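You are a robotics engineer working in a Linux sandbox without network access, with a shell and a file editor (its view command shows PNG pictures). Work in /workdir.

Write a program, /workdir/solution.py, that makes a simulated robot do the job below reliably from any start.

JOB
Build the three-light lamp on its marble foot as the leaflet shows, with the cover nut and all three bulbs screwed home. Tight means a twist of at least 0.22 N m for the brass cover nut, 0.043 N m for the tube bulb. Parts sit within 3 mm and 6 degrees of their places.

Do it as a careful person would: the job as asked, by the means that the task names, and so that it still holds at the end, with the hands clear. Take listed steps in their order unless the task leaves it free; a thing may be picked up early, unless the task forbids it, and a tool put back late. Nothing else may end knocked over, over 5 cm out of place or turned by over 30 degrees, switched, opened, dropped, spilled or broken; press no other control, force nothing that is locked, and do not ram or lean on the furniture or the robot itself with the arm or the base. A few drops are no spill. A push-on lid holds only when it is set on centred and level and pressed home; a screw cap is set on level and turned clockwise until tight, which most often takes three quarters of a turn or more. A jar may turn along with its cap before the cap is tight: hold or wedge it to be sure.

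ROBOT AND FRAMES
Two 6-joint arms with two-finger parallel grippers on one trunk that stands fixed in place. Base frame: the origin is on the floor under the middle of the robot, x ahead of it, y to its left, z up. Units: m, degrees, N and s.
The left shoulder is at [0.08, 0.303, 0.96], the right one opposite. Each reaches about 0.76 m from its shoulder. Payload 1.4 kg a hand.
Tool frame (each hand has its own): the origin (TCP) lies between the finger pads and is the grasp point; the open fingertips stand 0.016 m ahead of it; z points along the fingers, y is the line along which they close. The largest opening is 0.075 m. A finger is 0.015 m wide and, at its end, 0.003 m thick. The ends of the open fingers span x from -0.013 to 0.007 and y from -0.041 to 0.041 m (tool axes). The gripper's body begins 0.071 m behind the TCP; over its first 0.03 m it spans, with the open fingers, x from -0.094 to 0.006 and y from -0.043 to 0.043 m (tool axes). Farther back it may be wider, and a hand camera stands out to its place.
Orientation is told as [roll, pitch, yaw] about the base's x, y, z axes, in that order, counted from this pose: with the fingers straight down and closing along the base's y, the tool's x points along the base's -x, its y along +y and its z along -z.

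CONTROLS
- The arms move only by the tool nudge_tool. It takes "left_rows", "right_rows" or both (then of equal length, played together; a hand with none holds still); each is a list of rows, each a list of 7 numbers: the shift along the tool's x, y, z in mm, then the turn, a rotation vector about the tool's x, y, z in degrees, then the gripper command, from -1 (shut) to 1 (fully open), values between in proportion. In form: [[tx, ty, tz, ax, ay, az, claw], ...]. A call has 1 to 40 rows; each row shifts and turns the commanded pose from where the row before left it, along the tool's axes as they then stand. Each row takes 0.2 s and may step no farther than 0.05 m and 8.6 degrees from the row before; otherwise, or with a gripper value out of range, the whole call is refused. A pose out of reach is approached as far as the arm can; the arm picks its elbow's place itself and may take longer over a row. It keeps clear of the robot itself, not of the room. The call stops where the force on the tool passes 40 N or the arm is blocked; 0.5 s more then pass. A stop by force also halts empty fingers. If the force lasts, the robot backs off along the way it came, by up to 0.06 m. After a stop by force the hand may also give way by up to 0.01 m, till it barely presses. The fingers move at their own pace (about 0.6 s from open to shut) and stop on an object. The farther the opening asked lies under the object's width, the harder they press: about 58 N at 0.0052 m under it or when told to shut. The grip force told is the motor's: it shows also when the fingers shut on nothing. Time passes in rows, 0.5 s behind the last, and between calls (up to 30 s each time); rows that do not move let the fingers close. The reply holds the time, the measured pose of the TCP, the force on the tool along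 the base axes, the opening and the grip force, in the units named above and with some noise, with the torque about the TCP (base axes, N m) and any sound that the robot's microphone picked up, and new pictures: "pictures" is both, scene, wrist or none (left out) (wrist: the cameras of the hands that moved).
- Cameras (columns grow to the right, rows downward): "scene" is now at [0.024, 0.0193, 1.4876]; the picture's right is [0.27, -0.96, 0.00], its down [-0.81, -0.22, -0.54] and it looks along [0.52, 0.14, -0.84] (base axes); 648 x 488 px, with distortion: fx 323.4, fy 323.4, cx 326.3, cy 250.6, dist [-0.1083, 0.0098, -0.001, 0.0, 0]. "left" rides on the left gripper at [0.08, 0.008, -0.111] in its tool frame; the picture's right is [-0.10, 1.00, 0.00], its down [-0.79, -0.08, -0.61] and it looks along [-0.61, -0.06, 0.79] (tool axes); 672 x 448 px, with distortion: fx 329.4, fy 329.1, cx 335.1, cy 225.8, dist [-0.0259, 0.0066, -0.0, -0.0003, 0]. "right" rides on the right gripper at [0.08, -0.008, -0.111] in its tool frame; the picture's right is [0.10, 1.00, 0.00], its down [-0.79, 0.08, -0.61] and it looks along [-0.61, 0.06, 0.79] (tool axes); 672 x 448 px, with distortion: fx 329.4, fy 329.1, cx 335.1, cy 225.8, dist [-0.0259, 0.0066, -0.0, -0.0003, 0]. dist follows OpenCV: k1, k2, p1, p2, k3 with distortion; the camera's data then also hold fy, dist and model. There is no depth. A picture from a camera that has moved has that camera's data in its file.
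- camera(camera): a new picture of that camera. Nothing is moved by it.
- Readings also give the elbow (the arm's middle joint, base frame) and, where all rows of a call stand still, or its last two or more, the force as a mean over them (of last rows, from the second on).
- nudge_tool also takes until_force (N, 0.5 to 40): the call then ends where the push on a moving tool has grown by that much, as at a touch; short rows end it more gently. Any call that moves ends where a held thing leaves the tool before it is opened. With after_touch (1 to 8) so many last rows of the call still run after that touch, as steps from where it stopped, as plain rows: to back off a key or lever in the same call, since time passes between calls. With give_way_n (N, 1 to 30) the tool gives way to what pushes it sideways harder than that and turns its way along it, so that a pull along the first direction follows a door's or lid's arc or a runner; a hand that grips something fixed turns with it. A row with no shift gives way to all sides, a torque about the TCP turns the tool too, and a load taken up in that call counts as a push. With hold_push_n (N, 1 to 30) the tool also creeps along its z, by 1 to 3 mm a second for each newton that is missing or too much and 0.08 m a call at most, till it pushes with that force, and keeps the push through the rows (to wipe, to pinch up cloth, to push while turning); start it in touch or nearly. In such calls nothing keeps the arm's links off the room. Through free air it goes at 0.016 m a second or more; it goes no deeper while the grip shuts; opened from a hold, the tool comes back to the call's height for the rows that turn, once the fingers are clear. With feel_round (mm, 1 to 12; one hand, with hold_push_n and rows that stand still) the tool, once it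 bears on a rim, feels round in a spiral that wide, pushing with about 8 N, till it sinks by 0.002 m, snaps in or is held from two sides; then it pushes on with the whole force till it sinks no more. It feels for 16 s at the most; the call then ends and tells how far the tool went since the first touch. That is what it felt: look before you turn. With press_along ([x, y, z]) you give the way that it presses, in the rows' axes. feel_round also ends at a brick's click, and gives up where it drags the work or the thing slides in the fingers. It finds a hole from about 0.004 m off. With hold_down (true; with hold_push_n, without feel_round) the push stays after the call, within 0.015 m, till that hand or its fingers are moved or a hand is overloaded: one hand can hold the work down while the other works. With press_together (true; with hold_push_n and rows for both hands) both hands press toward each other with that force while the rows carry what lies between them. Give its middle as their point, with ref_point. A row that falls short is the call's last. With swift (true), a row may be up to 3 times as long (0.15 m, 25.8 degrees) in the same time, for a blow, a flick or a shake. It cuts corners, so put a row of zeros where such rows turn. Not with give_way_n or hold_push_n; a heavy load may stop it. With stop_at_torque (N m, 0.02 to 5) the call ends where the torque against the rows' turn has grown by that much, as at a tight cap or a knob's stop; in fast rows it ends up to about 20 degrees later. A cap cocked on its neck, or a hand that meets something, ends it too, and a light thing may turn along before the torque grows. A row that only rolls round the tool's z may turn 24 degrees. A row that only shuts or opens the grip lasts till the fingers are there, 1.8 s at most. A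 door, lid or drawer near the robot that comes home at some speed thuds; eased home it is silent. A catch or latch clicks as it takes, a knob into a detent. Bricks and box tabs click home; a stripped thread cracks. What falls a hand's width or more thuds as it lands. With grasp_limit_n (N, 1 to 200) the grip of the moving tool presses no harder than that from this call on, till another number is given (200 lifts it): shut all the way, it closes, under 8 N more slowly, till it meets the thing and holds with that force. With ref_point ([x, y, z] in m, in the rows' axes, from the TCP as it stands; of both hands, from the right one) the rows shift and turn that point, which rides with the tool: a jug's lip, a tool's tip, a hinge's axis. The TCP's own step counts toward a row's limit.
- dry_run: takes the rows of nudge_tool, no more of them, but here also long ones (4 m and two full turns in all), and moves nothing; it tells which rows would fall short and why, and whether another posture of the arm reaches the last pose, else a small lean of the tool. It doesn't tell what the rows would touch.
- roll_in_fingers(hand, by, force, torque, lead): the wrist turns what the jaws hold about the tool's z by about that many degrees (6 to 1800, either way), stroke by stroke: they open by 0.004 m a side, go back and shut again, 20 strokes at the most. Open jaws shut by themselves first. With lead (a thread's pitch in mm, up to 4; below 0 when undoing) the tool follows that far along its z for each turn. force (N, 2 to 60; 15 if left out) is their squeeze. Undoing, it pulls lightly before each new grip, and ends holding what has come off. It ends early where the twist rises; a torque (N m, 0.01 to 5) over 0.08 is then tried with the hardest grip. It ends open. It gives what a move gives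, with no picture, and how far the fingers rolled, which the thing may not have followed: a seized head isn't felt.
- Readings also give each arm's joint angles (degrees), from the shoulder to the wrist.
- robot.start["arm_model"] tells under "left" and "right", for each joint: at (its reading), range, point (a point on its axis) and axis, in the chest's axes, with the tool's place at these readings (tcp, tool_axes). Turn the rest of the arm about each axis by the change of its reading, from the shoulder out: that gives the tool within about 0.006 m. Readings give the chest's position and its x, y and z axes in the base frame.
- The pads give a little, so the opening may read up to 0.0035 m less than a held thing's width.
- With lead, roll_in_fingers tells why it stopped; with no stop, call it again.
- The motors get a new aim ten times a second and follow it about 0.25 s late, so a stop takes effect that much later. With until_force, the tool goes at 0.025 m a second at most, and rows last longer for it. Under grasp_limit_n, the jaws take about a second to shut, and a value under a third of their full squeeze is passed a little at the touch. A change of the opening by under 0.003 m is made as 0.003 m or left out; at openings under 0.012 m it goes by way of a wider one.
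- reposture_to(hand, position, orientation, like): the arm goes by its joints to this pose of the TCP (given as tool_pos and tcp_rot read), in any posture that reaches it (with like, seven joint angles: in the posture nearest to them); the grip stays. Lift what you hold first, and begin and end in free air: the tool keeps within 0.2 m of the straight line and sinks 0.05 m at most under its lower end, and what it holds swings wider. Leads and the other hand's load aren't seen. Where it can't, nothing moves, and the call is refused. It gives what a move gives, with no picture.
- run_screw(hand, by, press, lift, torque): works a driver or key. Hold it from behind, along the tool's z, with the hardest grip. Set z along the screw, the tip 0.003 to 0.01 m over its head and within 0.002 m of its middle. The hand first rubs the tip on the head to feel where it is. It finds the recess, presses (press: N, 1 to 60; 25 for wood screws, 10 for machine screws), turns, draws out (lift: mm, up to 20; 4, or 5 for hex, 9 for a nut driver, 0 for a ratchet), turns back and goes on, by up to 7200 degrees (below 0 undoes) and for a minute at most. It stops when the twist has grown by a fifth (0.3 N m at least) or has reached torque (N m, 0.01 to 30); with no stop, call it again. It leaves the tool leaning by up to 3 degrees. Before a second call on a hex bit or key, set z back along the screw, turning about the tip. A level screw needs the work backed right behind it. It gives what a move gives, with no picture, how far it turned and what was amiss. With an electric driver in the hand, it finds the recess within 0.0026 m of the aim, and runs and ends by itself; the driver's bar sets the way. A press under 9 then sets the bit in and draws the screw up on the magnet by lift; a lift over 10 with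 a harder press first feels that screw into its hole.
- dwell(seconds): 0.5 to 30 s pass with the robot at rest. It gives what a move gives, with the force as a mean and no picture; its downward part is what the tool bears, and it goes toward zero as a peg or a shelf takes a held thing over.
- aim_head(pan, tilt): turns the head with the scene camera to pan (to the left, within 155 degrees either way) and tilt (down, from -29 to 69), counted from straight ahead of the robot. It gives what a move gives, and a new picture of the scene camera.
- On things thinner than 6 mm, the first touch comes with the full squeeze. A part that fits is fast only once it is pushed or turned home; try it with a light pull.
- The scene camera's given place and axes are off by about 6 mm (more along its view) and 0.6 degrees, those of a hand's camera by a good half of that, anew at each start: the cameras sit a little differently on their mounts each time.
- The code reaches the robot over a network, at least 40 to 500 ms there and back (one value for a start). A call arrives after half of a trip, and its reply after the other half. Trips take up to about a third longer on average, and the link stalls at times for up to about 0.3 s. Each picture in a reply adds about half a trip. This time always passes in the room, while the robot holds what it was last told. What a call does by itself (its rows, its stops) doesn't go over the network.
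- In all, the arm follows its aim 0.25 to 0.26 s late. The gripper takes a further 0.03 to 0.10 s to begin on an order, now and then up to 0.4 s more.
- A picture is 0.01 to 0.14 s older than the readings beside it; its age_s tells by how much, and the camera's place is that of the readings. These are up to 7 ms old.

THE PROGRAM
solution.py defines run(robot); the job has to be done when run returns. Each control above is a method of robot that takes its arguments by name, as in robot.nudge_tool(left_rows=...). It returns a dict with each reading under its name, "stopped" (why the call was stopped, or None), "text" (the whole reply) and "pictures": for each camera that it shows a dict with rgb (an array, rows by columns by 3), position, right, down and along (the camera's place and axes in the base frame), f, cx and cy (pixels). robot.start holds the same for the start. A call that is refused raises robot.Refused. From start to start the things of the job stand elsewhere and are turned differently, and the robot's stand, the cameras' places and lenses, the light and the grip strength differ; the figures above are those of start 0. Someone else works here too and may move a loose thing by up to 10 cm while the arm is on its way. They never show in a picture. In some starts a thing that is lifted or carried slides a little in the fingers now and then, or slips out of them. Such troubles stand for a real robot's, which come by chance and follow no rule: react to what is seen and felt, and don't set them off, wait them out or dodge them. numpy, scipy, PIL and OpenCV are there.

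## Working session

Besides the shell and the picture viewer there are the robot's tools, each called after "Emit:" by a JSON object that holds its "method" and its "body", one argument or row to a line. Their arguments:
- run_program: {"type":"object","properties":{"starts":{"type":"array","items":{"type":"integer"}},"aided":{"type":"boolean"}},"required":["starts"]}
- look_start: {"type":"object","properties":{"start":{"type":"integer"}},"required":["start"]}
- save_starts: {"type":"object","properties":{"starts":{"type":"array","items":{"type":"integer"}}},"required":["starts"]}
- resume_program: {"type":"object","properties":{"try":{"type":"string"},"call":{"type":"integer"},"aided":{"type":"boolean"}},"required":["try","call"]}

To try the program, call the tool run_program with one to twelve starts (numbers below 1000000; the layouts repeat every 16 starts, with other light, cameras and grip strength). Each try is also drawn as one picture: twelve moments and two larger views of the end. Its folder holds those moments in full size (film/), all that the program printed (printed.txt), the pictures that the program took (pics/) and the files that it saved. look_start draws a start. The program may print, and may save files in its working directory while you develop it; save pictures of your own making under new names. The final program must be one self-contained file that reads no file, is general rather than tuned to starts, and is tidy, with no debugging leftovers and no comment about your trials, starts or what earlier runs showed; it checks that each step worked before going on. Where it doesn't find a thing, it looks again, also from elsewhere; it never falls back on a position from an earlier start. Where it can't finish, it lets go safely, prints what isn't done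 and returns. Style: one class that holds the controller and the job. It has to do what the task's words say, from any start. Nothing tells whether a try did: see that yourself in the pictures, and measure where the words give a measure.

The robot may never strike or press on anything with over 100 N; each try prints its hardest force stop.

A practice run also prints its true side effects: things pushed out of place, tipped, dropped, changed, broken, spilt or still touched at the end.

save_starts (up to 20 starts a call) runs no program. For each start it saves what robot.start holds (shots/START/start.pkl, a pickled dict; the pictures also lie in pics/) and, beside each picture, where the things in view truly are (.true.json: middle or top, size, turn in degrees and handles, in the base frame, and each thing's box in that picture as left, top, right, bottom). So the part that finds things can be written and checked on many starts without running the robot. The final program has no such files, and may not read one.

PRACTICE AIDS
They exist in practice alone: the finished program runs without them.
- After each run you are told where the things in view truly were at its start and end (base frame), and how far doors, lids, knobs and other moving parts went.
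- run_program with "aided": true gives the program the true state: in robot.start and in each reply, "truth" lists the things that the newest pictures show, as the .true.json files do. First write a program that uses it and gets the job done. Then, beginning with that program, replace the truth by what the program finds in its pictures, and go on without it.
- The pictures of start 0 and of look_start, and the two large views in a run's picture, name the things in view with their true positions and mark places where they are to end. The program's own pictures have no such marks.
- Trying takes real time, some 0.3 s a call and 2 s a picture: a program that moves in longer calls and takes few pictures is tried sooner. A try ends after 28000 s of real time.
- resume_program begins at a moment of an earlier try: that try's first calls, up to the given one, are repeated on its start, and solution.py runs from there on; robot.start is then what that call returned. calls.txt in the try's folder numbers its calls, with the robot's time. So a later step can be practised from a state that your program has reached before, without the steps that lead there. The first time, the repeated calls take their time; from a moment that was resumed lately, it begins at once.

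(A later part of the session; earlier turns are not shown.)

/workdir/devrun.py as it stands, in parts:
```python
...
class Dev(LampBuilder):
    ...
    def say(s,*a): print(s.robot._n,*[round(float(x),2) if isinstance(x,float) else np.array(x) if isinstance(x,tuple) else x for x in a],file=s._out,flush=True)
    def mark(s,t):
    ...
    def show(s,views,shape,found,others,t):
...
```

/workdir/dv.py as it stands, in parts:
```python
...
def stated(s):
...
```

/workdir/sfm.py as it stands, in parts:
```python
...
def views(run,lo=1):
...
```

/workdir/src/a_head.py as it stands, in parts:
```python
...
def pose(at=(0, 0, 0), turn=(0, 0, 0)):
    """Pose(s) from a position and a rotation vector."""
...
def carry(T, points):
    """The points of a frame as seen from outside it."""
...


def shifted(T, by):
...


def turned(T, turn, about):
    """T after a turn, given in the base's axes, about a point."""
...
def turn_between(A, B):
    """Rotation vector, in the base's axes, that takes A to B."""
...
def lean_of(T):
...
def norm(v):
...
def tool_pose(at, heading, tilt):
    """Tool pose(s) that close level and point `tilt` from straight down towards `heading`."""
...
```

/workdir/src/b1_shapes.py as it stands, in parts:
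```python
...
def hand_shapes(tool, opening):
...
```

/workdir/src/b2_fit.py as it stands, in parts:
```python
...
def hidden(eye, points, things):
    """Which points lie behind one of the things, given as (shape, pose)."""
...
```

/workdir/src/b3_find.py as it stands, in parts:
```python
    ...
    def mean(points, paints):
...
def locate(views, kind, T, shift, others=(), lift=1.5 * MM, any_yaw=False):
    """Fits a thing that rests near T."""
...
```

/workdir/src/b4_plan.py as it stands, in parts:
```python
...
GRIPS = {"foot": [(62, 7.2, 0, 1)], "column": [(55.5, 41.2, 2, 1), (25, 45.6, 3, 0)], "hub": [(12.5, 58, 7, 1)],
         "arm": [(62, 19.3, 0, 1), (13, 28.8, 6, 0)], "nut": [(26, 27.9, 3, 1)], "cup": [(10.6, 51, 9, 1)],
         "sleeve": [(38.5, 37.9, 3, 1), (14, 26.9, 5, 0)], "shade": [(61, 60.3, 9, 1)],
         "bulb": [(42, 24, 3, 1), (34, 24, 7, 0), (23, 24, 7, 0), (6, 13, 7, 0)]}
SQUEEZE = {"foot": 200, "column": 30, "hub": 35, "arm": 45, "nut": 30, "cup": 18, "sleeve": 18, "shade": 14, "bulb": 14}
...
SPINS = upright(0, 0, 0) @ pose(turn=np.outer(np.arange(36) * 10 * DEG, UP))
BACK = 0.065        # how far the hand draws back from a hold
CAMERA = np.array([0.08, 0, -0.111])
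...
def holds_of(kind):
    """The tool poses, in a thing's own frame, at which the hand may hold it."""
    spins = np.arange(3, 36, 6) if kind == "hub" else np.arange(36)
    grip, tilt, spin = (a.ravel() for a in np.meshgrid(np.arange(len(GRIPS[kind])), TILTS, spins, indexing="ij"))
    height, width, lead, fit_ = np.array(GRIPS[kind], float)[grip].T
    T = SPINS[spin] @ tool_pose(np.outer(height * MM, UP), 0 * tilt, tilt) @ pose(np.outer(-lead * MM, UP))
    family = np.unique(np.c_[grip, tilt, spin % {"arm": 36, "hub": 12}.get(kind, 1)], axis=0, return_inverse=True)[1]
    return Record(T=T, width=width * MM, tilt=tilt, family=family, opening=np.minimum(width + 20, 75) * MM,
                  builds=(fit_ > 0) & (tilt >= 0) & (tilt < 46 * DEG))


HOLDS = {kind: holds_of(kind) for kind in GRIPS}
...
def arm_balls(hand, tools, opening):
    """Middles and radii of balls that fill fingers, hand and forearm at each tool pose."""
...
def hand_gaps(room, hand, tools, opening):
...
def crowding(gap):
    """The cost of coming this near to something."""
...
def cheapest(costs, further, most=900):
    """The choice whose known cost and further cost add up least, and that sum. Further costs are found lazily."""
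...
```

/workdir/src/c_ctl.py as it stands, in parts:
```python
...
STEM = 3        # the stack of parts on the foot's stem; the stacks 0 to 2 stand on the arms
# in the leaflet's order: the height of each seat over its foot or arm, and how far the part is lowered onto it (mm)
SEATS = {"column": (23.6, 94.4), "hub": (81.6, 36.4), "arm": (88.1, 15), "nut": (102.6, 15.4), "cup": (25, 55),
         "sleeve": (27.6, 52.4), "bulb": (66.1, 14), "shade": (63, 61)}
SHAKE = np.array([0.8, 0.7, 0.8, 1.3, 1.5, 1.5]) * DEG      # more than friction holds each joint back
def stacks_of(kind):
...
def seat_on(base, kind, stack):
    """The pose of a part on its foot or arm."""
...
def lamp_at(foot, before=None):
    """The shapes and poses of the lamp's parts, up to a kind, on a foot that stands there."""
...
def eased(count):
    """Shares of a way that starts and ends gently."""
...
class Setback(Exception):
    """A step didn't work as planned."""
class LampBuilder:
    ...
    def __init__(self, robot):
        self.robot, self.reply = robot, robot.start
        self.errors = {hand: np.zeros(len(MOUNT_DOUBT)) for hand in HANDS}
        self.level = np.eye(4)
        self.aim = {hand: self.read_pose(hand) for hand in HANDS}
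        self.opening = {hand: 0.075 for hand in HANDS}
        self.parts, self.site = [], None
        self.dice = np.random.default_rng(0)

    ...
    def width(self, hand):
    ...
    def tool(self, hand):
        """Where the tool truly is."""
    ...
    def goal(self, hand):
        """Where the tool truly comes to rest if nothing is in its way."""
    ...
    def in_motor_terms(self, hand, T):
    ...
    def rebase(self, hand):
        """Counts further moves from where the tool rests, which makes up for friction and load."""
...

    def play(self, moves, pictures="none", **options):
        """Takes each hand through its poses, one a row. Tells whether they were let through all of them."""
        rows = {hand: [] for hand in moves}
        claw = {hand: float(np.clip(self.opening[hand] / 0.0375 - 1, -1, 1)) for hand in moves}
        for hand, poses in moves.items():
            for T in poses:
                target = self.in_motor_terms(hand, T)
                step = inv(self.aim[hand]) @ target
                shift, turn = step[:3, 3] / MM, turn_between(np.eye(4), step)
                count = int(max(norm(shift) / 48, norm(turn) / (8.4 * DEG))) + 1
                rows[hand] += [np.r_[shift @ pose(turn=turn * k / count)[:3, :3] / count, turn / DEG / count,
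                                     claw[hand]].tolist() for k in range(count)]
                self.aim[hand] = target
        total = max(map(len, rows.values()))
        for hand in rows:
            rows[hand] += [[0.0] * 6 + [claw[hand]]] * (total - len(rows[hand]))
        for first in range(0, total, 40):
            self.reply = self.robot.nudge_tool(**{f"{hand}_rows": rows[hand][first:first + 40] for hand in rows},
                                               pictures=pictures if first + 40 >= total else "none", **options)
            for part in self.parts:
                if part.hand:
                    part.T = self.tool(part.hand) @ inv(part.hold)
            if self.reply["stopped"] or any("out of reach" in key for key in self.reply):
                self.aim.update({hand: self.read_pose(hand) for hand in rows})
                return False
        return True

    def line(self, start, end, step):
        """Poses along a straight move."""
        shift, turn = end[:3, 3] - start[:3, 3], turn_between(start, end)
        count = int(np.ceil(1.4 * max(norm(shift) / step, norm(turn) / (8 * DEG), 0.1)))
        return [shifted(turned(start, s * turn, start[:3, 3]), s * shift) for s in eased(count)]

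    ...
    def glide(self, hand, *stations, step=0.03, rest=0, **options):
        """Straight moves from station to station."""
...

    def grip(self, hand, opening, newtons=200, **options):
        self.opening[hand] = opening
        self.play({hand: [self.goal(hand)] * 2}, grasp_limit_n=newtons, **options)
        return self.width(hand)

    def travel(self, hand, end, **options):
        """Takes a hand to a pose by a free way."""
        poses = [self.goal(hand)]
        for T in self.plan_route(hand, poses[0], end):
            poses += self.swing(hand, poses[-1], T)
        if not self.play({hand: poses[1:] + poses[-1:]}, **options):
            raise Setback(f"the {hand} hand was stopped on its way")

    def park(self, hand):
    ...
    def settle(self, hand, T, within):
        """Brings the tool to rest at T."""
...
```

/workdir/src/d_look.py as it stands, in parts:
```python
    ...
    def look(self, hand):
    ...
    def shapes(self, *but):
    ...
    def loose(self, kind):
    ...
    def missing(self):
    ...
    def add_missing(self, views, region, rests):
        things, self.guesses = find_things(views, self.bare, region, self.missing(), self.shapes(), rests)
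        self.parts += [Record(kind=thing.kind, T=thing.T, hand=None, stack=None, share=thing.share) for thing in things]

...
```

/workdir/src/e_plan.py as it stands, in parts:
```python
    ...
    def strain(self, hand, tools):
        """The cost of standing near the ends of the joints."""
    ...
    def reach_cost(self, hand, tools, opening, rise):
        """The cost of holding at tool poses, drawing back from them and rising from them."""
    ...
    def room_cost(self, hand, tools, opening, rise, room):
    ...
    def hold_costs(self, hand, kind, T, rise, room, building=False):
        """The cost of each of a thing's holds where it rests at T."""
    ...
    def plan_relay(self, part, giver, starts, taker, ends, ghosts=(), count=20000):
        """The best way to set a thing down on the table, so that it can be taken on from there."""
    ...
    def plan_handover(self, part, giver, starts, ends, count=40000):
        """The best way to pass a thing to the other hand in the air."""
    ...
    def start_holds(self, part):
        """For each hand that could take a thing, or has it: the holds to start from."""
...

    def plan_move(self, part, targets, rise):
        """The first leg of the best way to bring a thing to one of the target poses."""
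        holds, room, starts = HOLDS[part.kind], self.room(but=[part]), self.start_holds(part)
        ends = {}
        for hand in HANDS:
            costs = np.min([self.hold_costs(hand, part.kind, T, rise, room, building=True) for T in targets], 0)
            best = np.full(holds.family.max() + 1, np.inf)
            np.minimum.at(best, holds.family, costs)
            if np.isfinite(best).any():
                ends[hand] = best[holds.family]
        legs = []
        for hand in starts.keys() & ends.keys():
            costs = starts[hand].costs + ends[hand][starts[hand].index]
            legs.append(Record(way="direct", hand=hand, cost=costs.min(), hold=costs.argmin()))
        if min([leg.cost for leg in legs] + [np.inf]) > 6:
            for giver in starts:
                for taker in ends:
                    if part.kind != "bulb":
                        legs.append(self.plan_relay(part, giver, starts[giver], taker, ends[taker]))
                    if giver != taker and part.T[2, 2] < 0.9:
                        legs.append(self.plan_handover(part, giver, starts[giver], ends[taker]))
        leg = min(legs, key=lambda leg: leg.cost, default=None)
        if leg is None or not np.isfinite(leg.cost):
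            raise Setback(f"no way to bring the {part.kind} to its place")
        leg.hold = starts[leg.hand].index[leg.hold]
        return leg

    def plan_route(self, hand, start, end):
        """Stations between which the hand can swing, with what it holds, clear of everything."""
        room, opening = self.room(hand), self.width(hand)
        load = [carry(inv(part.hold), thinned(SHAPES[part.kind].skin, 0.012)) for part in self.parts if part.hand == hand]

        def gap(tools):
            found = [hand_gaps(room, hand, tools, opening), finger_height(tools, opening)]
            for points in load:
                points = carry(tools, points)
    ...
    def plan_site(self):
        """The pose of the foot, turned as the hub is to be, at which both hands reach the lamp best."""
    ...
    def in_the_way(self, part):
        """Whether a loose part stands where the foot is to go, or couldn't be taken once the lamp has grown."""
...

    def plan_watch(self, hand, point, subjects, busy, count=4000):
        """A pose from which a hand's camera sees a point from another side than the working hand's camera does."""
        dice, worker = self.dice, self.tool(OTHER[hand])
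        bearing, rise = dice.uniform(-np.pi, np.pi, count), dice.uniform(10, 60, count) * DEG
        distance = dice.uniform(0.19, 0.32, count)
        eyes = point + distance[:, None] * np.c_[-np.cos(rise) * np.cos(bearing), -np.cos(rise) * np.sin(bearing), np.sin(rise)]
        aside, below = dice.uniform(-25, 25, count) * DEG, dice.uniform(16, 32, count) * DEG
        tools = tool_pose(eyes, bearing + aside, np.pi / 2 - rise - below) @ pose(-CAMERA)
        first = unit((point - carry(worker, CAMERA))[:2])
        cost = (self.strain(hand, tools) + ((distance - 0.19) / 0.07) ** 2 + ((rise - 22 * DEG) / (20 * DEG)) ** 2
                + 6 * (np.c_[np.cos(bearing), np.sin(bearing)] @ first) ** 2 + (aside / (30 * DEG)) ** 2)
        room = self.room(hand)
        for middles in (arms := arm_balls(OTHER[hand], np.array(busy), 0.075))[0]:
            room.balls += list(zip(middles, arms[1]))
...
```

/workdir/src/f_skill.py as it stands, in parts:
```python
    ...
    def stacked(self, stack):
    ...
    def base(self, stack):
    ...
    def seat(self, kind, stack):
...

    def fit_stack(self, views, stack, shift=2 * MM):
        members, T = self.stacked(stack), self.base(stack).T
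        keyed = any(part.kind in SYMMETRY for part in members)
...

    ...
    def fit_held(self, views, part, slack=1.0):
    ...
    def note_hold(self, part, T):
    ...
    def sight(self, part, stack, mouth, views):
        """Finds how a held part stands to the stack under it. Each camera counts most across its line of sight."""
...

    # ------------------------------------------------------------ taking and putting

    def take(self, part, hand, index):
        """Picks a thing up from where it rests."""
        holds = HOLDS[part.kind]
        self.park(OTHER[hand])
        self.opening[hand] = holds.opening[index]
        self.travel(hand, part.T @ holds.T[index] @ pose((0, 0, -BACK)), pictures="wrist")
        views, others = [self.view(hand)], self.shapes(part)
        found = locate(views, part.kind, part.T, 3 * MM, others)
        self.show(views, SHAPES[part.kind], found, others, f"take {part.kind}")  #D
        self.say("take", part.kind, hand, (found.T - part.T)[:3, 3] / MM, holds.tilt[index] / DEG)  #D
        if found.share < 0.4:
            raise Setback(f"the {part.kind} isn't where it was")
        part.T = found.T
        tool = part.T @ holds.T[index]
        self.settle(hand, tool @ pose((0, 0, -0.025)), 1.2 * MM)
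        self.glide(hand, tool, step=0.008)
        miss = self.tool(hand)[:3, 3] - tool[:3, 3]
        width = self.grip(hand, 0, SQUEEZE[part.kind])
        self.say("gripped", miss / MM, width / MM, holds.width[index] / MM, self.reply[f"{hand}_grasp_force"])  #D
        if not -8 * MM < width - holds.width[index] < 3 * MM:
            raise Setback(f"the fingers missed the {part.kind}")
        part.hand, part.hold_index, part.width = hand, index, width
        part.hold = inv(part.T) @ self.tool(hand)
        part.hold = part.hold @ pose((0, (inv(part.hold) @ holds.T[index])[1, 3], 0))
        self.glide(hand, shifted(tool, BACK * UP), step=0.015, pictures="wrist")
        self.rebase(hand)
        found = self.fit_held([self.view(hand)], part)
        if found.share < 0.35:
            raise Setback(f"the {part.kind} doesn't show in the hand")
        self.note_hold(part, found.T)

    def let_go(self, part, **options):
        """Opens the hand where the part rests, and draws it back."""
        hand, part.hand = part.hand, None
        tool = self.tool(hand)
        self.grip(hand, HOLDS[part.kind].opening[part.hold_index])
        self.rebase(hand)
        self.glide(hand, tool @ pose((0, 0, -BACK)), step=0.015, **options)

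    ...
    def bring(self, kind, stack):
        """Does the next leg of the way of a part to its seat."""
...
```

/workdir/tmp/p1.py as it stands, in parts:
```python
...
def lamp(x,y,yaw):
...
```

```bash
cd /workdir && cat > solution.py <<'EOF'
import sys
sys.path.insert(0,'/workdir')
from devrun import *
def run(robot):
    b=Dev(robot,('018_start1',231))
    try:
        h='left';b.grip(h,.045);b.rebase(h);b.glide(h,b.tool(h)@pose((0,0,-BACK)),step=.015)
        for p in b.parts:
            if p.kind=='arm': p.T=b.seat('arm',p.stack)
        for kind in ('cup','sleeve'):
            for stack in stacks_of(kind):
                while not any(p.kind==kind and p.stack==stack for p in b.parts):
                    b.bring(kind,stack);b.mark('done')
    except Exception:
        b.say(traceback.format_exc())
EOF
cat > tmp/p4.py <<'EOF'
import sys;sys.path.insert(0,'/workdir')
from dv import *
b=stated(1);b.site=b.plan_site()
foot=b.loose('foot')[0];foot.T=shifted(b.site,foot.T[:3,3]-b.site[:3,3]);foot.stack=STEM
for kind in list(SEATS)[:6]:
    for stack in stacks_of(kind):
        p=b.loose(kind)[0];p.T=b.seat(kind,stack);p.stack=stack
H=HOLDS['bulb']
for p in b.loose('bulb'):
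    S=b.start_holds(p);print(p.T[:3,3],{h:(len(s.costs),s.costs.min().round(1),H.builds[s.index].sum(),sorted(set(np.round(H.tilt[s.index]/DEG).astype(int).tolist()))) for h,s in S.items()})
    for stack in range(3):
        try: t=time.time();l=b.plan_move(p,[b.seat('bulb',stack)],.044);print('  ',stack,l.way,l.hand,l.cost,H.tilt[l.hold]/DEG,H.width[l.hold],time.time()-t)
        except Setback as e: print('  ',stack,e,time.time()-t)
EOF
OMP_NUM_THREADS=1 python tmp/p4.py
```

```text
site [0.39 0.04] 0 2.061461014931555 2.061461014931555
[ 0.18 -0.25  0.75] {'right': (2, np.float64(1.7), np.int64(0), [60])}
   0 no way to bring the bulb to its place 1.4103293418884277
   1 no way to bring the bulb to its place 1.3171253204345703
   2 no way to bring the bulb to its place 1.3479788303375244
[ 0.37 -0.27  0.75] {'right': (14, np.float64(0.0), np.int64(0), [-120, -105, -90, -75, -60])}
   0 air right 4.732260010425657 -75.0 0.013000000000000001 0.24649524688720703
   1 air right 5.363913213552278 -75.0 0.013000000000000001 0.4108612537384033
   2 air right 4.751997350789142 -75.0 0.013000000000000001 0.23868012428283691
[ 0.29 -0.41  0.75] {'right': (8, np.float64(0.0), np.int64(0), [-120, -105, -90])}
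   0 air right 5.936396149127256 -105.0 0.024 0.2535114288330078
   1 air right 5.611979524571905 -90.0 0.013000000000000001 0.2356245517730713
   2 air right 5.014856814375774 -90.0 0.013000000000000001 0.2570493221282959
```

Emit:
{"method": "resume_program", "body": {
  "try": "018_start1",
  "call": 231
}}

```text
start 1: the program ran to its end; ended at 815 s after 88 calls; force stops 0; side effects: none; picture: runs/019_start1/film.png
truly, at the start (base frame, m): marble lamp foot middle [0.383, 0.036, 0.799], turned -89.0 degrees; turned red column middle [0.468, -0.108, 0.769], turned -114.0 degrees; brass arm hub middle [0.38, -0.143, 0.751], turned 23.0 degrees; black lamp arm middle [0.27, -0.296, 0.78], turned -90.0 degrees; brass drip cup middle [0.281, 0.19, 0.745], turned -69.0 degrees; cream candle sleeve middle [0.262, 0.09, 0.765], turned -103.0 degrees; indigo candle shade middle [0.25, 0.501, 0.775], turned 17.0 degrees; black lamp arm middle [0.269, -0.203, 0.78], turned 179.0 degrees; brass drip cup middle [0.367, 0.188, 0.745], turned 44.0 degrees; cream candle sleeve middle [0.236, 0.276, 0.765], turned -125.0 degrees; indigo candle shade middle [0.392, 0.45, 0.775], turned -98.0 degrees; black lamp arm middle [0.396, -0.342, 0.78], turned -84.0 degrees; brass drip cup middle [0.47, 0.154, 0.745], turned -84.0 degrees; cream candle sleeve middle [0.315, 0.292, 0.765], turned -63.0 degrees; indigo candle shade middle [0.422, 0.303, 0.775], turned -86.0 degrees; brass cover nut middle [0.249, -0.001, 0.761], turned -11.0 degrees
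truly, at the end (base frame, m): marble lamp foot middle [0.383, 0.036, 0.799], turned -89.0 degrees; turned red column middle [0.382, 0.036, 0.793], turned -113.0 degrees; brass arm hub middle [0.383, 0.036, 0.833], turned -29.0 degrees; black lamp arm middle [0.353, -0.015, 0.87], turned -120.0 degrees; brass drip cup middle [0.478, 0.038, 0.861], turned -37.0 degrees; cream candle sleeve middle [0.262, 0.09, 0.765], turned -103.0 degrees; indigo candle shade middle [0.25, 0.501, 0.775], turned 17.0 degrees; black lamp arm middle [0.352, 0.087, 0.87], turned 122.0 degrees; brass drip cup middle [0.336, -0.046, 0.861], turned 55.0 degrees; cream candle sleeve middle [0.478, 0.038, 0.884], turned -63.0 degrees; indigo candle shade middle [0.392, 0.45, 0.775], turned -98.0 degrees; black lamp arm middle [0.443, 0.037, 0.87], turned 1.0 degrees; brass drip cup middle [0.334, 0.117, 0.861], turned -93.0 degrees; cream candle sleeve middle [0.307, 0.217, 0.765], turned -64.0 degrees; indigo candle shade middle [0.422, 0.303, 0.775], turned -86.0 degrees; brass cover nut middle [0.383, 0.036, 0.866], turned 65.0 degrees
```

```bash
cd /workdir && grep -v "  fit\|settle\|hold moved" runs/019_start1/dev.txt
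```

```text
233 leg cup 0 direct left 0.01
235 take cup left [1.  0.5 0.5] 22.0
239 gripped [-0.4 -0.1  1.1] 49.1 51.0 13.3
240 ===== mount cup 0 clock 612.4 real 19 cpu 2
241 watch 1.18 [44.7 13.9  0.3]
247 sight left [-0.4 -0.8 -0.5] [-0.1 -0.  -0.5] [0.7 0.9 0.9]
247 sight right [-0.8 -1.8  0. ] [-1.2 -1.4  1.1] [1.2 1.2 0.5]
247 miss [ 0.9 -2.1 64.1]
251 entered [-0.5 -1.3  1.4] [-3.9, 2.0, -0.6]
252 lowered [1.2 0.7 2.3] [-0.1, 1.0, 1.0] None
255 seated [0.8 1.  2.7]
255 seated [1.2 0.9 2.2]
255 ===== done clock 646.2 real 59 cpu 3
255 leg cup 1 direct left 0.31
257 take cup left [ 0.2 -0.4 -0.2] 30.0
260 gripped [-2.1 -1.1 -1.3] 48.4 51.0 16.1
261 ===== mount cup 1 clock 664.4 real 74 cpu 4
262 watch 1.03 [82.7 13.1  0.2]
267 sight left [ 0.  -0.3  0.1] [0. 0. 0.] [1.1 0.5 0.8]
267 sight right [ 0.6 -1.2  0.1] [ 0.4 -1.   0.5] [0.4 1.7 0.5]
267 miss [-1.2 -0.9 63.3]
271 entered [0.  0.  2.6] [0.2, -0.6, 0.0]
272 lowered [0.  0.2 1.3] [-0.4, 1.5, 2.2] None
275 seated [0.3 0.3 1.5]
275 seated [-0.4  0.3  1.5]
275 ===== done clock 695.7 real 117 cpu 6
275 leg cup 2 direct left 2.69
277 take cup left [ 1.2  1.  -0.2] 37.0
280 gripped [ 1.4  0.3 -0.7] 49.8 51.0 12.4
281 ===== mount cup 2 clock 715.0 real 132 cpu 6
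282 watch 1.18 [26.9 16.5  0.3]
286 sight left [ 0.1 -0.2 -0.2] [-0.1 -0.  -0.1] [0.4 1.2 0.6]
286 sight right [-1.  -1.5  0.7] [-0.1 -0.9  0.4] [1.4 0.8 0.5]
286 miss [-0.4  2.6 64.5]
289 entered [ 1.  -0.1  2.4] [0.3, -0.3, -0.1]
290 lowered [0.8 1.2 2.1] [-0.8, 0.2, 2.2] None
293 seated [0.9 1.3 1.9]
293 seated [0.3 1.3 1.7]
293 ===== done clock 741.9 real 169 cpu 8
293 leg sleeve 0 direct left 0.1
295 take sleeve left [0.6 1.4 0.8] 22.0
299 gripped [1.5 0.8 1.4] 37.0 37.9 15.1
300 ===== mount sleeve 0 clock 764.3 real 188 cpu 10
301 watch 0.9 [55.6 17.7  0.3]
306 sight left [ 1.4  0.8 -0.4] [ 0.1  0.  -0.3] [0.8 0.5 0.9]
306 sight right [0.9 0.2 0.4] [-0.1  0.2  0.2] [0.8 1.3 0.6]
306 miss [ 0.2 -0.9 58.9]
310 entered [1.1 0.9 0.2] [3.4, -2.0, 1.4]
311 lowered [ 0.  -0.8 -0.4] [0.7, -0.5, 1.0] None
314 seated [ 0.1 -0.8 -0.4]
314 seated [-0.1 -0.9 -0.2]
314 ===== done clock 795.8 real 227 cpu 11
314 leg sleeve 1 direct left 0.02
316 take sleeve left [0.8 0.5 0.6] 22.0
319 gripped [ 1.6 -1.3  0.2] 0.0 37.9 37.5
319 Traceback (most recent call last):
  File "solution.py", line 13, in run
    b.bring(kind,stack);b.mark('done')
    ~~~~~~~^^^^^^^^^^^^
  File "all", line 1632, in bring
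  File "all", line 1520, in take
devrun.Setback: the fingers missed the sleeve
```

```bash
cd /workdir
python - <<'EOF'
p='src/c_ctl.py';s=open(p).read()
s=s.replace('''"arm": (88.1, 15), "nut": (102.6, 15.4), "cup": (25, 55),
         "sleeve": (27.6, 52.4), "bulb": (66.1, 14), "shade": (63, 61)}''','''"arm": (88.6, 14.5), "nut": (103, 15), "cup": (26.3, 53.7),
         "sleeve": (29, 51), "bulb": (66.1, 14), "shade": (63, 61)}
# how far over its seat a screwed part meets its thread (mm), the squeeze (N), press (mm) and twist (N m) that tighten it
THREADS = {"nut": Record(start=7.7, squeeze=35, press=12, twist=0.36), "bulb": Record(start=5, squeeze=12, press=3, twist=0.1)}''')
a=s.index('    def play(');b=s.index('    def line(')
s=s[:a]+'''    def play(self, moves, pictures="none", **options):
        """Takes each hand through its poses, one a row; a number among them is a new opening. False if cut short."""
        rows, stride = {hand: [] for hand in moves}, 2.5 if options.get("swift") else 1
        for hand, poses in moves.items():
            for T in poses:
                if np.isscalar(T):
                    self.opening[hand], target = T, self.aim[hand]
                else:
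                    target = self.in_motor_terms(hand, T)
                step = inv(self.aim[hand]) @ target
                shift, turn = step[:3, 3] / MM, turn_between(np.eye(4), step)
                count = int(max(norm(shift) / 48, norm(turn) / (8.4 * DEG)) / stride) + 1
                rows[hand] += [np.r_[shift @ pose(turn=turn * k / count)[:3, :3] / count, turn / DEG / count,
                                     min(self.opening[hand] / 0.0375 - 1, 1)].round(4).tolist() for k in range(count)]
                self.aim[hand] = target
        total = max(map(len, rows.values()))
        for hand in rows:
            rows[hand] += [[0.0] * 6 + rows[hand][-1][6:]] * (total - len(rows[hand]))
        for first in range(0, total, 40):
            self.reply = self.robot.nudge_tool(**{f"{hand}_rows": rows[hand][first:first + 40] for hand in rows},
                                               pictures=pictures if first + 40 >= total else "none", **options)
            self.heard()  #D
            for part in self.parts:
                if part.hand:
                    part.T = self.tool(part.hand) @ inv(part.hold)
            if self.reply["stopped"] or any("out of reach" in key for key in self.reply):
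                for hand in rows:
                    self.rebase(hand)
                return False
        return True

'''+s[b:]
a=s.index('    def grip(');b=s.index('    def travel(')
s=s[:a]+'''    def grip(self, hand, opening, newtons=200):
        self.play({hand: [opening]}, grasp_limit_n=newtons)
        self.rebase(hand)
        return self.width(hand)

'''+s[b:]
s=s.replace('''        if not self.play({hand: poses[1:] + poses[-1:]}, **options):
            raise Setback(f"the {hand} hand was stopped on its way")
''','''        through = self.play({hand: poses[1:] + poses[-1:]}, **options)
        self.check_grip(hand)
        if not through:
            raise Setback(f"the {hand} hand was stopped on its way")
''')
open(p,'w').write(s)

p='src/b4_plan.py';s=open(p).read()
s=s.replace('''                  builds=(fit_ > 0) & (tilt >= 0) & (tilt < 46 * DEG))''','''                  builds=(fit_ > 0) & (tilt >= 0) & (tilt < 46 * DEG), passes=(height < 25) & (np.abs(tilt + np.pi / 2) < 0.3))''')
open(p,'w').write(s)

p='src/e_plan.py';s=open(p).read()
a=s.index('    def plan_move(');b=s.index('    def plan_route(')
s=s[:a]+'''    def end_holds(self, part, seat):
        """For each hand that reaches a seat: what each hold costs there."""
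        holds, room, ends = HOLDS[part.kind], self.room(but=[part]), {}
        for hand in HANDS:
            costs = self.hold_costs(hand, part.kind, seat, SEATS[part.kind][1] * MM + 0.03, room, building=True)
            best = np.full(holds.family.max() + 1, np.inf)
            np.minimum.at(best, holds.family, costs)
            if np.isfinite(best).any():
                ends[hand] = best[holds.family]
        return ends

    def plan_relays(self, part, starts, ends, ghosts=()):
        if part.kind == "bulb":
            ends = {hand: np.where(HOLDS["bulb"].passes, 5.0, np.inf) for hand in HANDS}
        return [self.plan_relay(part, giver, starts[giver], taker, ends[taker], ghosts) for giver in starts for taker in ends]

    def best_leg(self, legs, starts):
        leg = min(legs, key=lambda leg: leg.cost, default=Record(cost=np.inf))
        if np.isfinite(leg.cost):
            leg.hold = starts[leg.hand].index[leg.hold]
        return leg

    def plan_move(self, part, ends, detours):
        """The first leg of the best way to bring a thing to its seat."""
        starts, legs = self.start_holds(part), []
        for hand in HANDS:
            if hand in starts and hand in ends:
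                costs = starts[hand].costs + ends[hand][starts[hand].index]
                legs.append(Record(way="direct", hand=hand, cost=costs.min(), hold=costs.argmin()))
            if detours and hand in starts and OTHER[hand] in ends and part.T[2, 2] < 0.9:
                legs.append(self.plan_handover(part, hand, starts[hand], ends[OTHER[hand]]))
        if detours and min([leg.cost for leg in legs] + [np.inf]) > 6 + 3 * (part.kind == "bulb"):
            legs += self.plan_relays(part, starts, ends, lamp_at(self.site))
        return self.best_leg(legs, starts)

'''+s[b:]
a=s.index('    def plan_watch(')
s=s[:a]+'''    def plan_view(self, hand, point, rise, distance, bearings, subjects=(), busy=(), count=4000):
        """A pose from which a hand's camera sees a point, from about that far and that steeply, and across the bearings."""
        dice = self.dice
        bearing, rises = dice.uniform(-np.pi, np.pi, count), rise + dice.uniform(-12, 35, count) * DEG
        distances = distance + dice.uniform(0, 0.13, count)
        eyes = point + distances[:, None] * np.c_[-np.cos(rises) * np.cos(bearing), -np.cos(rises) * np.sin(bearing), np.sin(rises)]
        aside, below = dice.uniform(-25, 25, count) * DEG, dice.uniform(16, 32, count) * DEG
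        tools = tool_pose(eyes, bearing + aside, np.pi / 2 - rises - below) @ pose(-CAMERA)
        cost = (self.strain(hand, tools) + ((distances - distance) / 0.07) ** 2 + ((rises - rise) / (20 * DEG)) ** 2
                + sum(6 * np.cos(bearing - other) ** 2 for other in bearings) + (aside / (30 * DEG)) ** 2)
        room = self.room(hand)
        for T in busy:
            middles, radii = arm_balls(OTHER[hand], T[None], 0.075)
            room.balls += list(zip(middles[0], radii))
        things = self.shapes(*subjects) + hand_shapes(self.tool(OTHER[hand]), self.width(OTHER[hand]))
        probes = point + np.array([(x, y, z) for x, y in ((16, 0), (-16, 0), (0, 16), (0, -16)) for z in (-20, -5, 15)]) * MM
        best, rest = np.split(np.argsort(cost), [1200])
        cost[rest] = np.inf
        cost[best] += crowding(hand_gaps(room, hand, tools[best], 0.075) - 0.012)
        k, total = cheapest(cost, lambda k: np.array([16 * hidden(eyes[n], probes, things).mean() for n in k]), 240)
        self.say("view", hand, total, None if k is None else (bearing[k] / DEG, rises[k] / DEG, distances[k] * 100))  #D
        return Record(cost=total, **{} if k is None else dict(T=tools[k], bearing=bearing[k]))

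    def plan_strokes(self, part):
        """The hand, the first tool pose and the angle of the best stroke that turns a part clockwise."""
        holds, room, strokes = HOLDS[part.kind], self.room(but=[part]), []
        middle = shifted(self.seat(part.kind, part.stack), THREADS[part.kind].start / 2 * MM * UP)
        for hand in HANDS:
            costs = self.hold_costs(hand, part.kind, middle, 0.02, room, building=True) + (holds.tilt / (25 * DEG)) ** 2
            worst = costs = costs.reshape(-1, 36)
            for steps in range(1, 17):
                worst = np.maximum(worst, np.roll(costs, steps, 1))
                if steps >= 4:
                    strokes.append((worst.min() + 70 / steps, hand, worst.argmin(), steps))
        cost, hand, index, steps = min(strokes)
        self.say("strokes", hand, cost, holds.tilt[index] / DEG, steps)  #D
        if not np.isfinite(cost):
            raise Setback(f"no room to turn the {part.kind}")
        return hand, middle @ holds.T[index], steps * 10 * DEG
'''
open(p,'w').write(s)

p='src/f_skill.py';s=open(p).read()
a=s.index('    # ------------------------------------------------------------ taking and putting')
open(p,'w').write(s[:a]+'''    def held(self, hand):
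        return next((part for part in self.parts if part.hand == hand), None)

    def lose(self, part, why):
        """Strikes a thing off the list, to be looked for."""
        self.parts = [other for other in self.parts if other is not part]
        self.traces.append(part.T[:3, 3])
        raise Setback(f"the {part.kind} {why}")

    def check_grip(self, hand):
        if (part := self.held(hand)) and self.width(hand) < min(0.6 * part.width, part.width - 5 * MM):
            self.lose(part, "slipped out of the fingers")

    def check_hold(self, part, view):
        """Finds how a thing now sits in the fingers."""
        self.check_grip(part.hand)
        found = self.fit_held([view], part)
        if found.share < 0.55:
            found = max(found, self.fit_held([view], part, 3), key=lambda found: found.share)
        if found.share > 0.35:
            self.note_hold(part, found.T)

    def check_resting(self, part, view):
        """Finds how a thing now rests where it was last seen."""
        others = self.shapes(part)
        found = locate([view], part.kind, part.T, 3 * MM, others)
        self.show([view], SHAPES[part.kind], found, others, f"rest {part.kind}")  #D
        self.say("rests", part.kind, (found.T - part.T)[:3, 3] / MM)  #D
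        if found.share < 0.42:
            self.lose(part, "isn't where it was")
        part.T = found.T

    def seek(self):
        """Looks for what is missing: where it was last, then all over the table."""
        near = [np.r_[trace[:2], TABLE] for trace in self.traces]
        spots = [np.array([x, y, TABLE]) for y in np.arange(-0.4, 0.8, 0.16) for x in (0.28, 0.46)]
        views, self.traces = [], []
        for points, looks in ((near, 3), (spots, 1)):
            for point in points:
                bearings = []
                for _ in range(looks):
                    plans = {hand: self.plan_view(hand, point, 45 * DEG, 0.27, bearings) for hand in HANDS if not self.held(hand)}
                    hand = min(plans, key=lambda hand: plans[hand].cost + 4 * (point[1] * SIDE[hand] < 0))
                    if np.isfinite(plans[hand].cost):
                        self.opening[hand] = 0.075
                        self.travel(hand, plans[hand].T, pictures="wrist")
                        views.append(self.view(hand))
                        bearings.append(plans[hand].bearing)
            if views:
                region = self.region & np.any([norm(MAP - point[:2]) < 0.2 for point in points], 0)
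                self.add_missing(views, region, all_rests)
            if not self.missing().keys() - {"block"}:
                break
''')
open('src/g_hand.py','w').write('''
    # ------------------------------------------------------------ taking and putting

    def close_on(self, part, hand, index, check):
        """Brings an open hand to a hold and shuts it. `check` finds the thing anew in a picture."""
        holds = HOLDS[part.kind]
        self.opening[hand] = holds.opening[index]
        self.travel(hand, part.T @ holds.T[index] @ pose((0, 0, -BACK)), pictures="wrist")
        check(part, self.view(hand))
        self.settle(hand, part.T @ holds.T[index] @ pose((0, 0, -0.025)), 1.5 * MM)
        check(part, self.look(hand))
        tool = part.T @ holds.T[index]
        self.glide(hand, tool, step=0.008)
        if norm(self.tool(hand)[:3, 3] - tool[:3, 3]) > 6 * MM:
            raise Setback(f"the fingers met something beside the {part.kind}")
        width = self.grip(hand, 0, SQUEEZE[part.kind])
        self.say("gripped", part.kind, hand, holds.tilt[index] / DEG, (inv(tool) @ self.tool(hand))[:3, 3] / MM,  #D
                 (width - holds.width[index]) / MM, self.reply[f"{hand}_grasp_force"])  #D
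        return -6 * MM < width - holds.width[index] < 3 * MM

    def attach(self, part, hand, index):
        hold = inv(part.T) @ self.tool(hand)
        part.hold = hold @ pose((0, (inv(hold) @ HOLDS[part.kind].T[index])[1, 3], 0))
        part.hand, part.hold_index, part.width = hand, index, self.width(hand)

    def take(self, part, hand, index):
        """Picks a thing up from where it rests."""
        self.park(OTHER[hand])
        if not self.close_on(part, hand, index, self.check_resting):
            self.lose(part, "wasn't between the fingers")
        self.attach(part, hand, index)
        self.glide(hand, shifted(self.goal(hand), (BACK + DROOP.get(part.kind, 0)) * UP), step=0.015, pictures="wrist")
        self.rebase(hand)
        self.check_hold(part, self.view(hand))

    def draw_back(self, hand, opening, **options):
        self.grip(hand, opening)
        self.glide(hand, self.goal(hand) @ pose((0, 0, -BACK)), step=0.02, **options)

    def let_go(self, part, **options):
        hand, part.hand = part.hand, None
        self.draw_back(hand, HOLDS[part.kind].opening[part.hold_index], **options)

    def set_down(self, part, T):
        hand = part.hand
        self.travel(hand, shifted(T, 0.04 * UP) @ part.hold, pictures="wrist")
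        self.check_hold(part, self.view(hand))
        self.settle(hand, shifted(T, 0.014 * UP) @ part.hold, 2 * MM)
        self.glide(hand, shifted(T, -(4 * MM + DROOP.get(part.kind, 0)) * UP) @ part.hold, step=0.004)
        self.say("set down", (part.T - T)[:3, 3] / MM, turn_between(T, part.T) / DEG, self.reply[f"{hand}_force"])  #D
        part.T = shifted(T, (part.T - T)[:3, 3] * (1, 1, 0))
        self.let_go(part, pictures="wrist")
        self.check_resting(part, self.view(hand))

    def hand_over(self, part, leg):
        giver, taker = part.hand, OTHER[part.hand]

        def check(part, view):
            self.check_grip(giver)
            self.check_hold(part, view)

        self.travel(giver, leg.T @ part.hold, pictures="wrist")
        self.check_hold(part, self.view(giver))
        if not self.close_on(part, taker, leg.next_hold, check):
            raise Setback(f"the {taker} hand missed the {part.kind}")
        opening = HOLDS[part.kind].opening[part.hold_index]
        self.attach(part, taker, leg.next_hold)
        self.draw_back(giver, opening)
        self.check_hold(part, self.look(taker))
        self.park(giver)

    def best_turn(self, part, seat, rise):
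        """The seat's pose, turned as far as the part's shape allows, at which the hand has it easiest."""
        turns = seat @ SPINS[::{"arm": 36, "hub": 12}.get(part.kind, 1)]
        tools, opening = turns @ part.hold, np.full(len(turns), HOLDS[part.kind].opening[part.hold_index])
        room = self.room(but=[part])
        k, cost = cheapest(self.reach_cost(part.hand, tools, opening, rise),
                           lambda k: self.room_cost(part.hand, tools[k], opening[k], rise, room))
        if k is None:
            raise Setback(f"the {part.kind} can't be brought to its seat as it is held")
        return turns[k]

    def mount(self, part, stack):
        """Lowers a held part onto its seat, with both cameras looking on."""
        hand, helper, kind = part.hand, OTHER[part.hand], part.kind
        under, entry = STEM if kind == "arm" else stack, SEATS[kind][1] * MM
        stop = THREADS[kind].start * MM if kind in THREADS else 0
        mouth = np.array([-EYE * (kind == "arm"), 0, 0])
        turn = inv(self.seat(kind, stack)) @ self.best_turn(part, self.seat(kind, stack), entry + 0.03)

        def over(height, x=0.0, y=0.0):
            return self.seat(kind, stack) @ pose((x, y, height)) @ turn @ part.hold

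        def miss():
            return (inv(self.seat(kind, stack)) @ part.T @ np.r_[mouth, 1])[:3] - mouth

        self.travel(hand, over(entry + 0.025))
        point = carry(self.seat(kind, stack), mouth + entry * UP)
        sight_line = point - carry(self.tool(hand), CAMERA)
        watch = self.plan_view(helper, point, 22 * DEG, 0.19, [np.arctan2(sight_line[1], sight_line[0])],
                               [part, *self.stacked(under)], [over(0), over(0) @ pose((0, 0, -BACK))])
        if np.isfinite(watch.cost):
            self.opening[helper] = 0.075
            self.travel(helper, watch.T)
        self.settle(hand, over(entry + 0.01), 2 * MM)
        for attempt in range(4):
            for _ in range(3):
                self.check_grip(hand)
                self.sight(part, under, mouth, [self.look(hand), self.look(helper)])
                before = miss()
                self.say("miss", miss() / MM)  #D
                self.settle(hand, over(entry + 4 * MM), 0.7 * MM)
                if norm(before[:2]) < 4 * MM:
                    break
            self.glide(hand, shifted(self.goal(hand), -13 * MM * self.seat(kind, stack)[:3, 2]), step=0.003)
            self.say("entered", (miss() - entry * UP) / MM, self.reply[f"{hand}_force"])  #D
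            if miss()[2] > entry - 4 * MM:
                turns = np.arange(24) * 55 * DEG
                spiral = np.linspace(1.5, 4.5, 24)[:, None] * MM * np.c_[np.cos(turns), np.sin(turns)]
                self.play({hand: [over(entry + MM)] + [over(entry - 3.5 * MM, *at) for at in spiral]
                           + [over(entry - depth * MM) for depth in (4, 7, 10)]})
                self.say("spiral", (miss() - entry * UP) / MM, self.reply[f"{hand}_force"])  #D
            if miss()[2] < entry - 4 * MM:
                self.glide(hand, over(stop - 5 * MM), step=0.007)
                self.say("lowered", miss() / MM, self.reply[f"{hand}_force"])  #D
                if miss()[2] < stop + 4 * MM:
                    break
            self.look(hand), self.look(helper)  #D
            self.glide(hand, over(entry + 0.01), step=0.008)
            self.settle(hand, over(entry + 8 * MM), 2 * MM)
        else:
            raise Setback(f"the {kind} doesn't go on")
        self.check_grip(hand)
        part.stack, part.tight = stack, kind not in THREADS
        self.let_go(part, pictures="wrist")
        part.T = self.seat(kind, stack) @ pose(stop * UP) @ turn
        self.check_seat(part, [self.view(hand), self.look(helper)])

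    def check_seat(self, part, views):
        """How high a part stands over its seat."""
        under = STEM if part.kind == "arm" else part.stack
        for view in views:  #D
            below = self.fit_stack([view], under, but=part)  #D
            f = locate([view], part.kind, below.move @ part.T, 1.5 * MM, self.shapes(part), 2.5 * MM)  #D
            self.show([view], SHAPES[part.kind], f, self.shapes(part), "seated")  #D
            self.say("seated", (inv(below.move @ self.seat(part.kind, part.stack)) @ f.T)[:3, 3] / MM)  #D

    def tighten(self, part):
        """Turns a nut or a bulb clockwise, stroke by stroke, till the twist has risen to what makes it tight."""
        thread, (hand, first, sweep) = THREADS[part.kind], self.plan_strokes(part)
        axis, opening = self.seat(part.kind, part.stack), (GRIPS[part.kind][0][1] + 12) * MM

        def at(angle, press=0.0):
            return shifted(turned(first, -angle * axis[:3, 2], axis[:3, 3]), -press * MM * axis[:3, 2])

        self.park(OTHER[hand])
        self.opening[hand] = opening
        self.travel(hand, first @ pose((0, 0, -BACK)))
        self.glide(hand, first @ pose((0, 0, -0.025)), step=0.015)
        self.settle(hand, first @ pose((0, 0, -0.025)), 1.5 * MM)
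        self.glide(hand, first, step=0.008)
        self.grip(hand, 0, thread.squeeze)
        angles, total = np.linspace(0, sweep, int(sweep / (8 * DEG)) + 2), 0
        while total < 9 * 360 * DEG:
            if abs(self.width(hand) - opening + 12 * MM) > 4 * MM:
                raise Setback(f"the {part.kind} isn't between the fingers")
            free = self.play({hand: [at(angle, thread.press * min(1, k / 3)) for k, angle in enumerate(angles[1:], 1)] + [at(sweep)]},
                             stop_at_torque=thread.twist)
            angle = -turn_between(first, self.tool(hand)) @ axis[:3, 2]
            total += angle
            self.say("stroke", total / DEG, self.width(hand) / MM, (self.tool(hand) - at(angle))[:3, 3] / MM, self.reply[f"{hand}_force"], self.reply[f"{hand}_moment"] @ UP * 100)  #D
            if not free:
                break
            self.rebase(hand)
            self.play({hand: [opening] + [at(share * angle) for share in 1 - eased(int(angle / (14 * DEG)) + 2)] + [first, 0.0]},
                      swift=True)
        self.draw_back(hand, opening + 8 * MM, pictures="wrist")
        part.T, part.tight = axis, True
        self.check_seat(part, [self.view(hand)])
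''')
open('src/h_job.py','w').write('''
    # ------------------------------------------------------------ the job

    def mounted(self, kind, stack):
        return next((part for part in self.parts if part.kind == kind and part.stack == stack), None)

    def follow(self, part, leg):
        """Takes a thing, if it isn't held yet, and does a leg of its way that ends off the lamp."""
        if not np.isfinite(leg.cost):
            raise Setback(f"no way to move the {part.kind}")
        self.say("leg", part.kind, leg.way, leg.hand, leg.cost)  #D
        if not part.hand:
            self.take(part, leg.hand, leg.hold)
        if leg.way == "table":
            self.set_down(part, leg.T)
        elif leg.way == "air":
            self.hand_over(part, leg)

    def clear(self, part):
        """Moves a part out of the lamp's way."""
        starts = self.start_holds(part)
        ends = {hand: np.where(HOLDS[part.kind].builds, 0, np.inf) for hand in HANDS}
        part.cleared = True
        self.follow(part, self.best_leg(self.plan_relays(part, starts, ends, lamp_at(self.site)), starts))

    def place_foot(self, foot):
        if norm(foot.T[:2, 3] - self.site[:2, 3]) > 0.02:
            starts, room, legs = self.start_holds(foot), self.room(but=[foot]), []
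            for hand, start in starts.items():
                ends = self.hold_costs(hand, "foot", self.site, BACK, room, building=True).reshape(-1, 36)
                tilts, spins = np.divmod(start.index, 36)
                turns = np.arange(-17, 19)
                costs = start.costs[:, None] + ends[tilts[:, None], (spins[:, None] + turns) % 36] + (turns / 9) ** 2
                k, turn = np.unravel_index(costs.argmin(), costs.shape)
                legs.append(Record(way="table", hand=hand, hold=k, cost=costs.min(), T=self.site @ SPINS[turns[turn]]))
            self.follow(foot, self.best_leg(legs, starts))
        self.site = shifted(self.site, foot.T[:3, 3] - self.site[:3, 3])
        foot.T, foot.stack = self.site, STEM

    def bring(self, kind, stack):
        """Does the next leg of the way of a part to its seat."""
        parts = [part for part in self.loose(kind) if part.hand] or self.loose(kind)
        ends = self.end_holds(parts[0], self.seat(kind, stack))
        for detours in (False, True):
            leg, part = min([(self.plan_move(part, ends, detours), part) for part in parts], key=lambda pair: pair[0].cost)
            if leg.cost < 6:
                break
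        self.follow(part, leg)
        if leg.way == "direct":
            self.mark(f"mount {kind} {stack}")  #D
            self.mount(part, stack)

    def next_step(self):
        """What is to be done next, as words, a method and what it takes; None when the lamp is built."""
        if self.traces:
            return "look for lost parts", self.seek
        foot = self.loose("foot")[0]
        if foot.stack is None:
            for part in self.parts:
                if part.kind in SEATS and not foot.hand and (part.hand or not part.cleared and self.in_the_way(part)):
                    return f"clear the {part.kind} away", self.clear, part
            return "place the foot", self.place_foot, foot
        for kind in SEATS:
            for stack in sorted(stacks_of(kind), key=lambda stack: -seat_on(self.site, "arm", stack)[0, 3]):
                part = self.mounted(kind, stack)
                if not part:
                    return f"mount {kind} {stack}", self.bring, kind, stack
                if not part.tight:
                    return f"tighten {kind} {stack}", self.tighten, part

    def recover(self):
        """Brings empty hands away from whatever they were at."""
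        for hand in HANDS:
            if not self.held(hand) and self.opening[hand] < 0.07:
                self.draw_back(hand, max(self.opening[hand], self.width(hand) + 0.02))
                self.grip(hand, 0.075)

    def build(self):
        setbacks = 0
        while setbacks < 6 and (step := self.next_step()):
            self.mark(step[0])  #D
            try:
                step[1](*step[2:])
            except Setback as setback:
                self.say("SETBACK", setback)  #D
                setbacks += 1
                self.recover()
''')
p='src/f_skill.py';s=open(p).read()
s=s.replace('''    def fit_stack(self, views, stack, shift=2 * MM):
        members, T = self.stacked(stack), self.base(stack).T''','''    def fit_stack(self, views, stack, shift=2 * MM, but=None):
        members, T = [part for part in self.stacked(stack) if part is not but], self.base(stack).T''')
open(p,'w').write(s)
p='src/b4_plan.py';s=open(p).read()
s=s.replace('''TILTS = ''','''DROOP = {"foot": 0.022}      # how far a thing's weight pulls the hand down
TILTS = ''')
open(p,'w').write(s)
p='src/c_ctl.py';s=open(p).read()
s=s.replace("self.parts, self.site = [], None","self.parts, self.traces, self.site = [], [], None")
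open(p,'w').write(s)
p='src/d_look.py';s=open(p).read()
s=s.replace("hand=None, stack=None, share=thing.share) for thing in things]","hand=None, stack=None, cleared=False, share=thing.share) for thing in things]\n        self.say('found', [(t.kind, round(t.share, 2), round(lean_of(t.T) / DEG)) for t in things if len(things) < 5], self.missing())  #D")
open(p,'w').write(s)
p='devrun.py';s=open(p).read()
s+='''    def heard(s):
        t=[l for l in s.reply['text'].split('\\n') if not l.startswith(('left_','right_','left joints','right joints','chest','head','clock','picture'))]
        if t: s.say('  !!',t)
'''
open(p,'w').write(s)
EOF
cat > solution.py <<'EOF'
import sys
sys.path.insert(0,'/workdir')
from devrun import *
def run(robot):
    b=Dev(robot,('019_start1',314))
    try:
        for p in b.parts:
            p.tight=True;p.cleared=False
            if p.stack is not None and p.kind in('cup','sleeve'): p.T=b.seat(p.kind,p.stack)
        n=0
        while (step:=b.next_step()) and n<4:
            b.mark(step[0])
            if step[0].startswith('tighten'): break
            try: step[1](*step[2:])
            except Setback as e: b.say('SETBACK',e);n+=1;b.recover()
    except Exception:
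        b.say(traceback.format_exc())
EOF
python -c "
import devrun"
```

```text
(no output)
```

Emit:
{"method": "resume_program", "body": {
  "try": "019_start1",
  "call": 314
}}

```text
start 1: the program ran to its end; ended at 871 s after 29 calls; force stops 0; side effects: none; picture: runs/020_start1/film.png
truly, at the start (base frame, m): marble lamp foot middle [0.383, 0.036, 0.799], turned -89.0 degrees; turned red column middle [0.468, -0.108, 0.769], turned -114.0 degrees; brass arm hub middle [0.38, -0.143, 0.751], turned 23.0 degrees; black lamp arm middle [0.27, -0.296, 0.78], turned -90.0 degrees; brass drip cup middle [0.281, 0.19, 0.745], turned -69.0 degrees; cream candle sleeve middle [0.262, 0.09, 0.765], turned -103.0 degrees; indigo candle shade middle [0.25, 0.501, 0.775], turned 17.0 degrees; black lamp arm middle [0.269, -0.203, 0.78], turned 179.0 degrees; brass drip cup middle [0.367, 0.188, 0.745], turned 44.0 degrees; cream candle sleeve middle [0.236, 0.276, 0.765], turned -125.0 degrees; indigo candle shade middle [0.392, 0.45, 0.775], turned -98.0 degrees; black lamp arm middle [0.396, -0.342, 0.78], turned -84.0 degrees; brass drip cup middle [0.47, 0.154, 0.745], turned -84.0 degrees; cream candle sleeve middle [0.315, 0.292, 0.765], turned -63.0 degrees; indigo candle shade middle [0.422, 0.303, 0.775], turned -86.0 degrees; brass cover nut middle [0.249, -0.001, 0.761], turned -11.0 degrees
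truly, at the end (base frame, m): marble lamp foot middle [0.383, 0.036, 0.799], turned -89.0 degrees; turned red column middle [0.382, 0.036, 0.793], turned -113.0 degrees; brass arm hub middle [0.383, 0.036, 0.833], turned -29.0 degrees; black lamp arm middle [0.353, -0.015, 0.87], turned -120.0 degrees; brass drip cup middle [0.478, 0.038, 0.861], turned -37.0 degrees; cream candle sleeve middle [0.334, 0.117, 0.884], turned -24.0 degrees; indigo candle shade middle [0.25, 0.501, 0.775], turned 17.0 degrees; black lamp arm middle [0.352, 0.087, 0.87], turned 122.0 degrees; brass drip cup middle [0.336, -0.046, 0.861], turned 55.0 degrees; cream candle sleeve middle [0.478, 0.038, 0.884], turned -66.0 degrees; indigo candle shade middle [0.392, 0.45, 0.775], turned -98.0 degrees; black lamp arm middle [0.443, 0.037, 0.87], turned 1.0 degrees; brass drip cup middle [0.334, 0.117, 0.861], turned -93.0 degrees; cream candle sleeve middle [0.307, 0.217, 0.765], turned -64.0 degrees; indigo candle shade middle [0.422, 0.303, 0.775], turned -86.0 degrees; brass cover nut middle [0.383, 0.036, 0.866], turned 65.0 degrees
```

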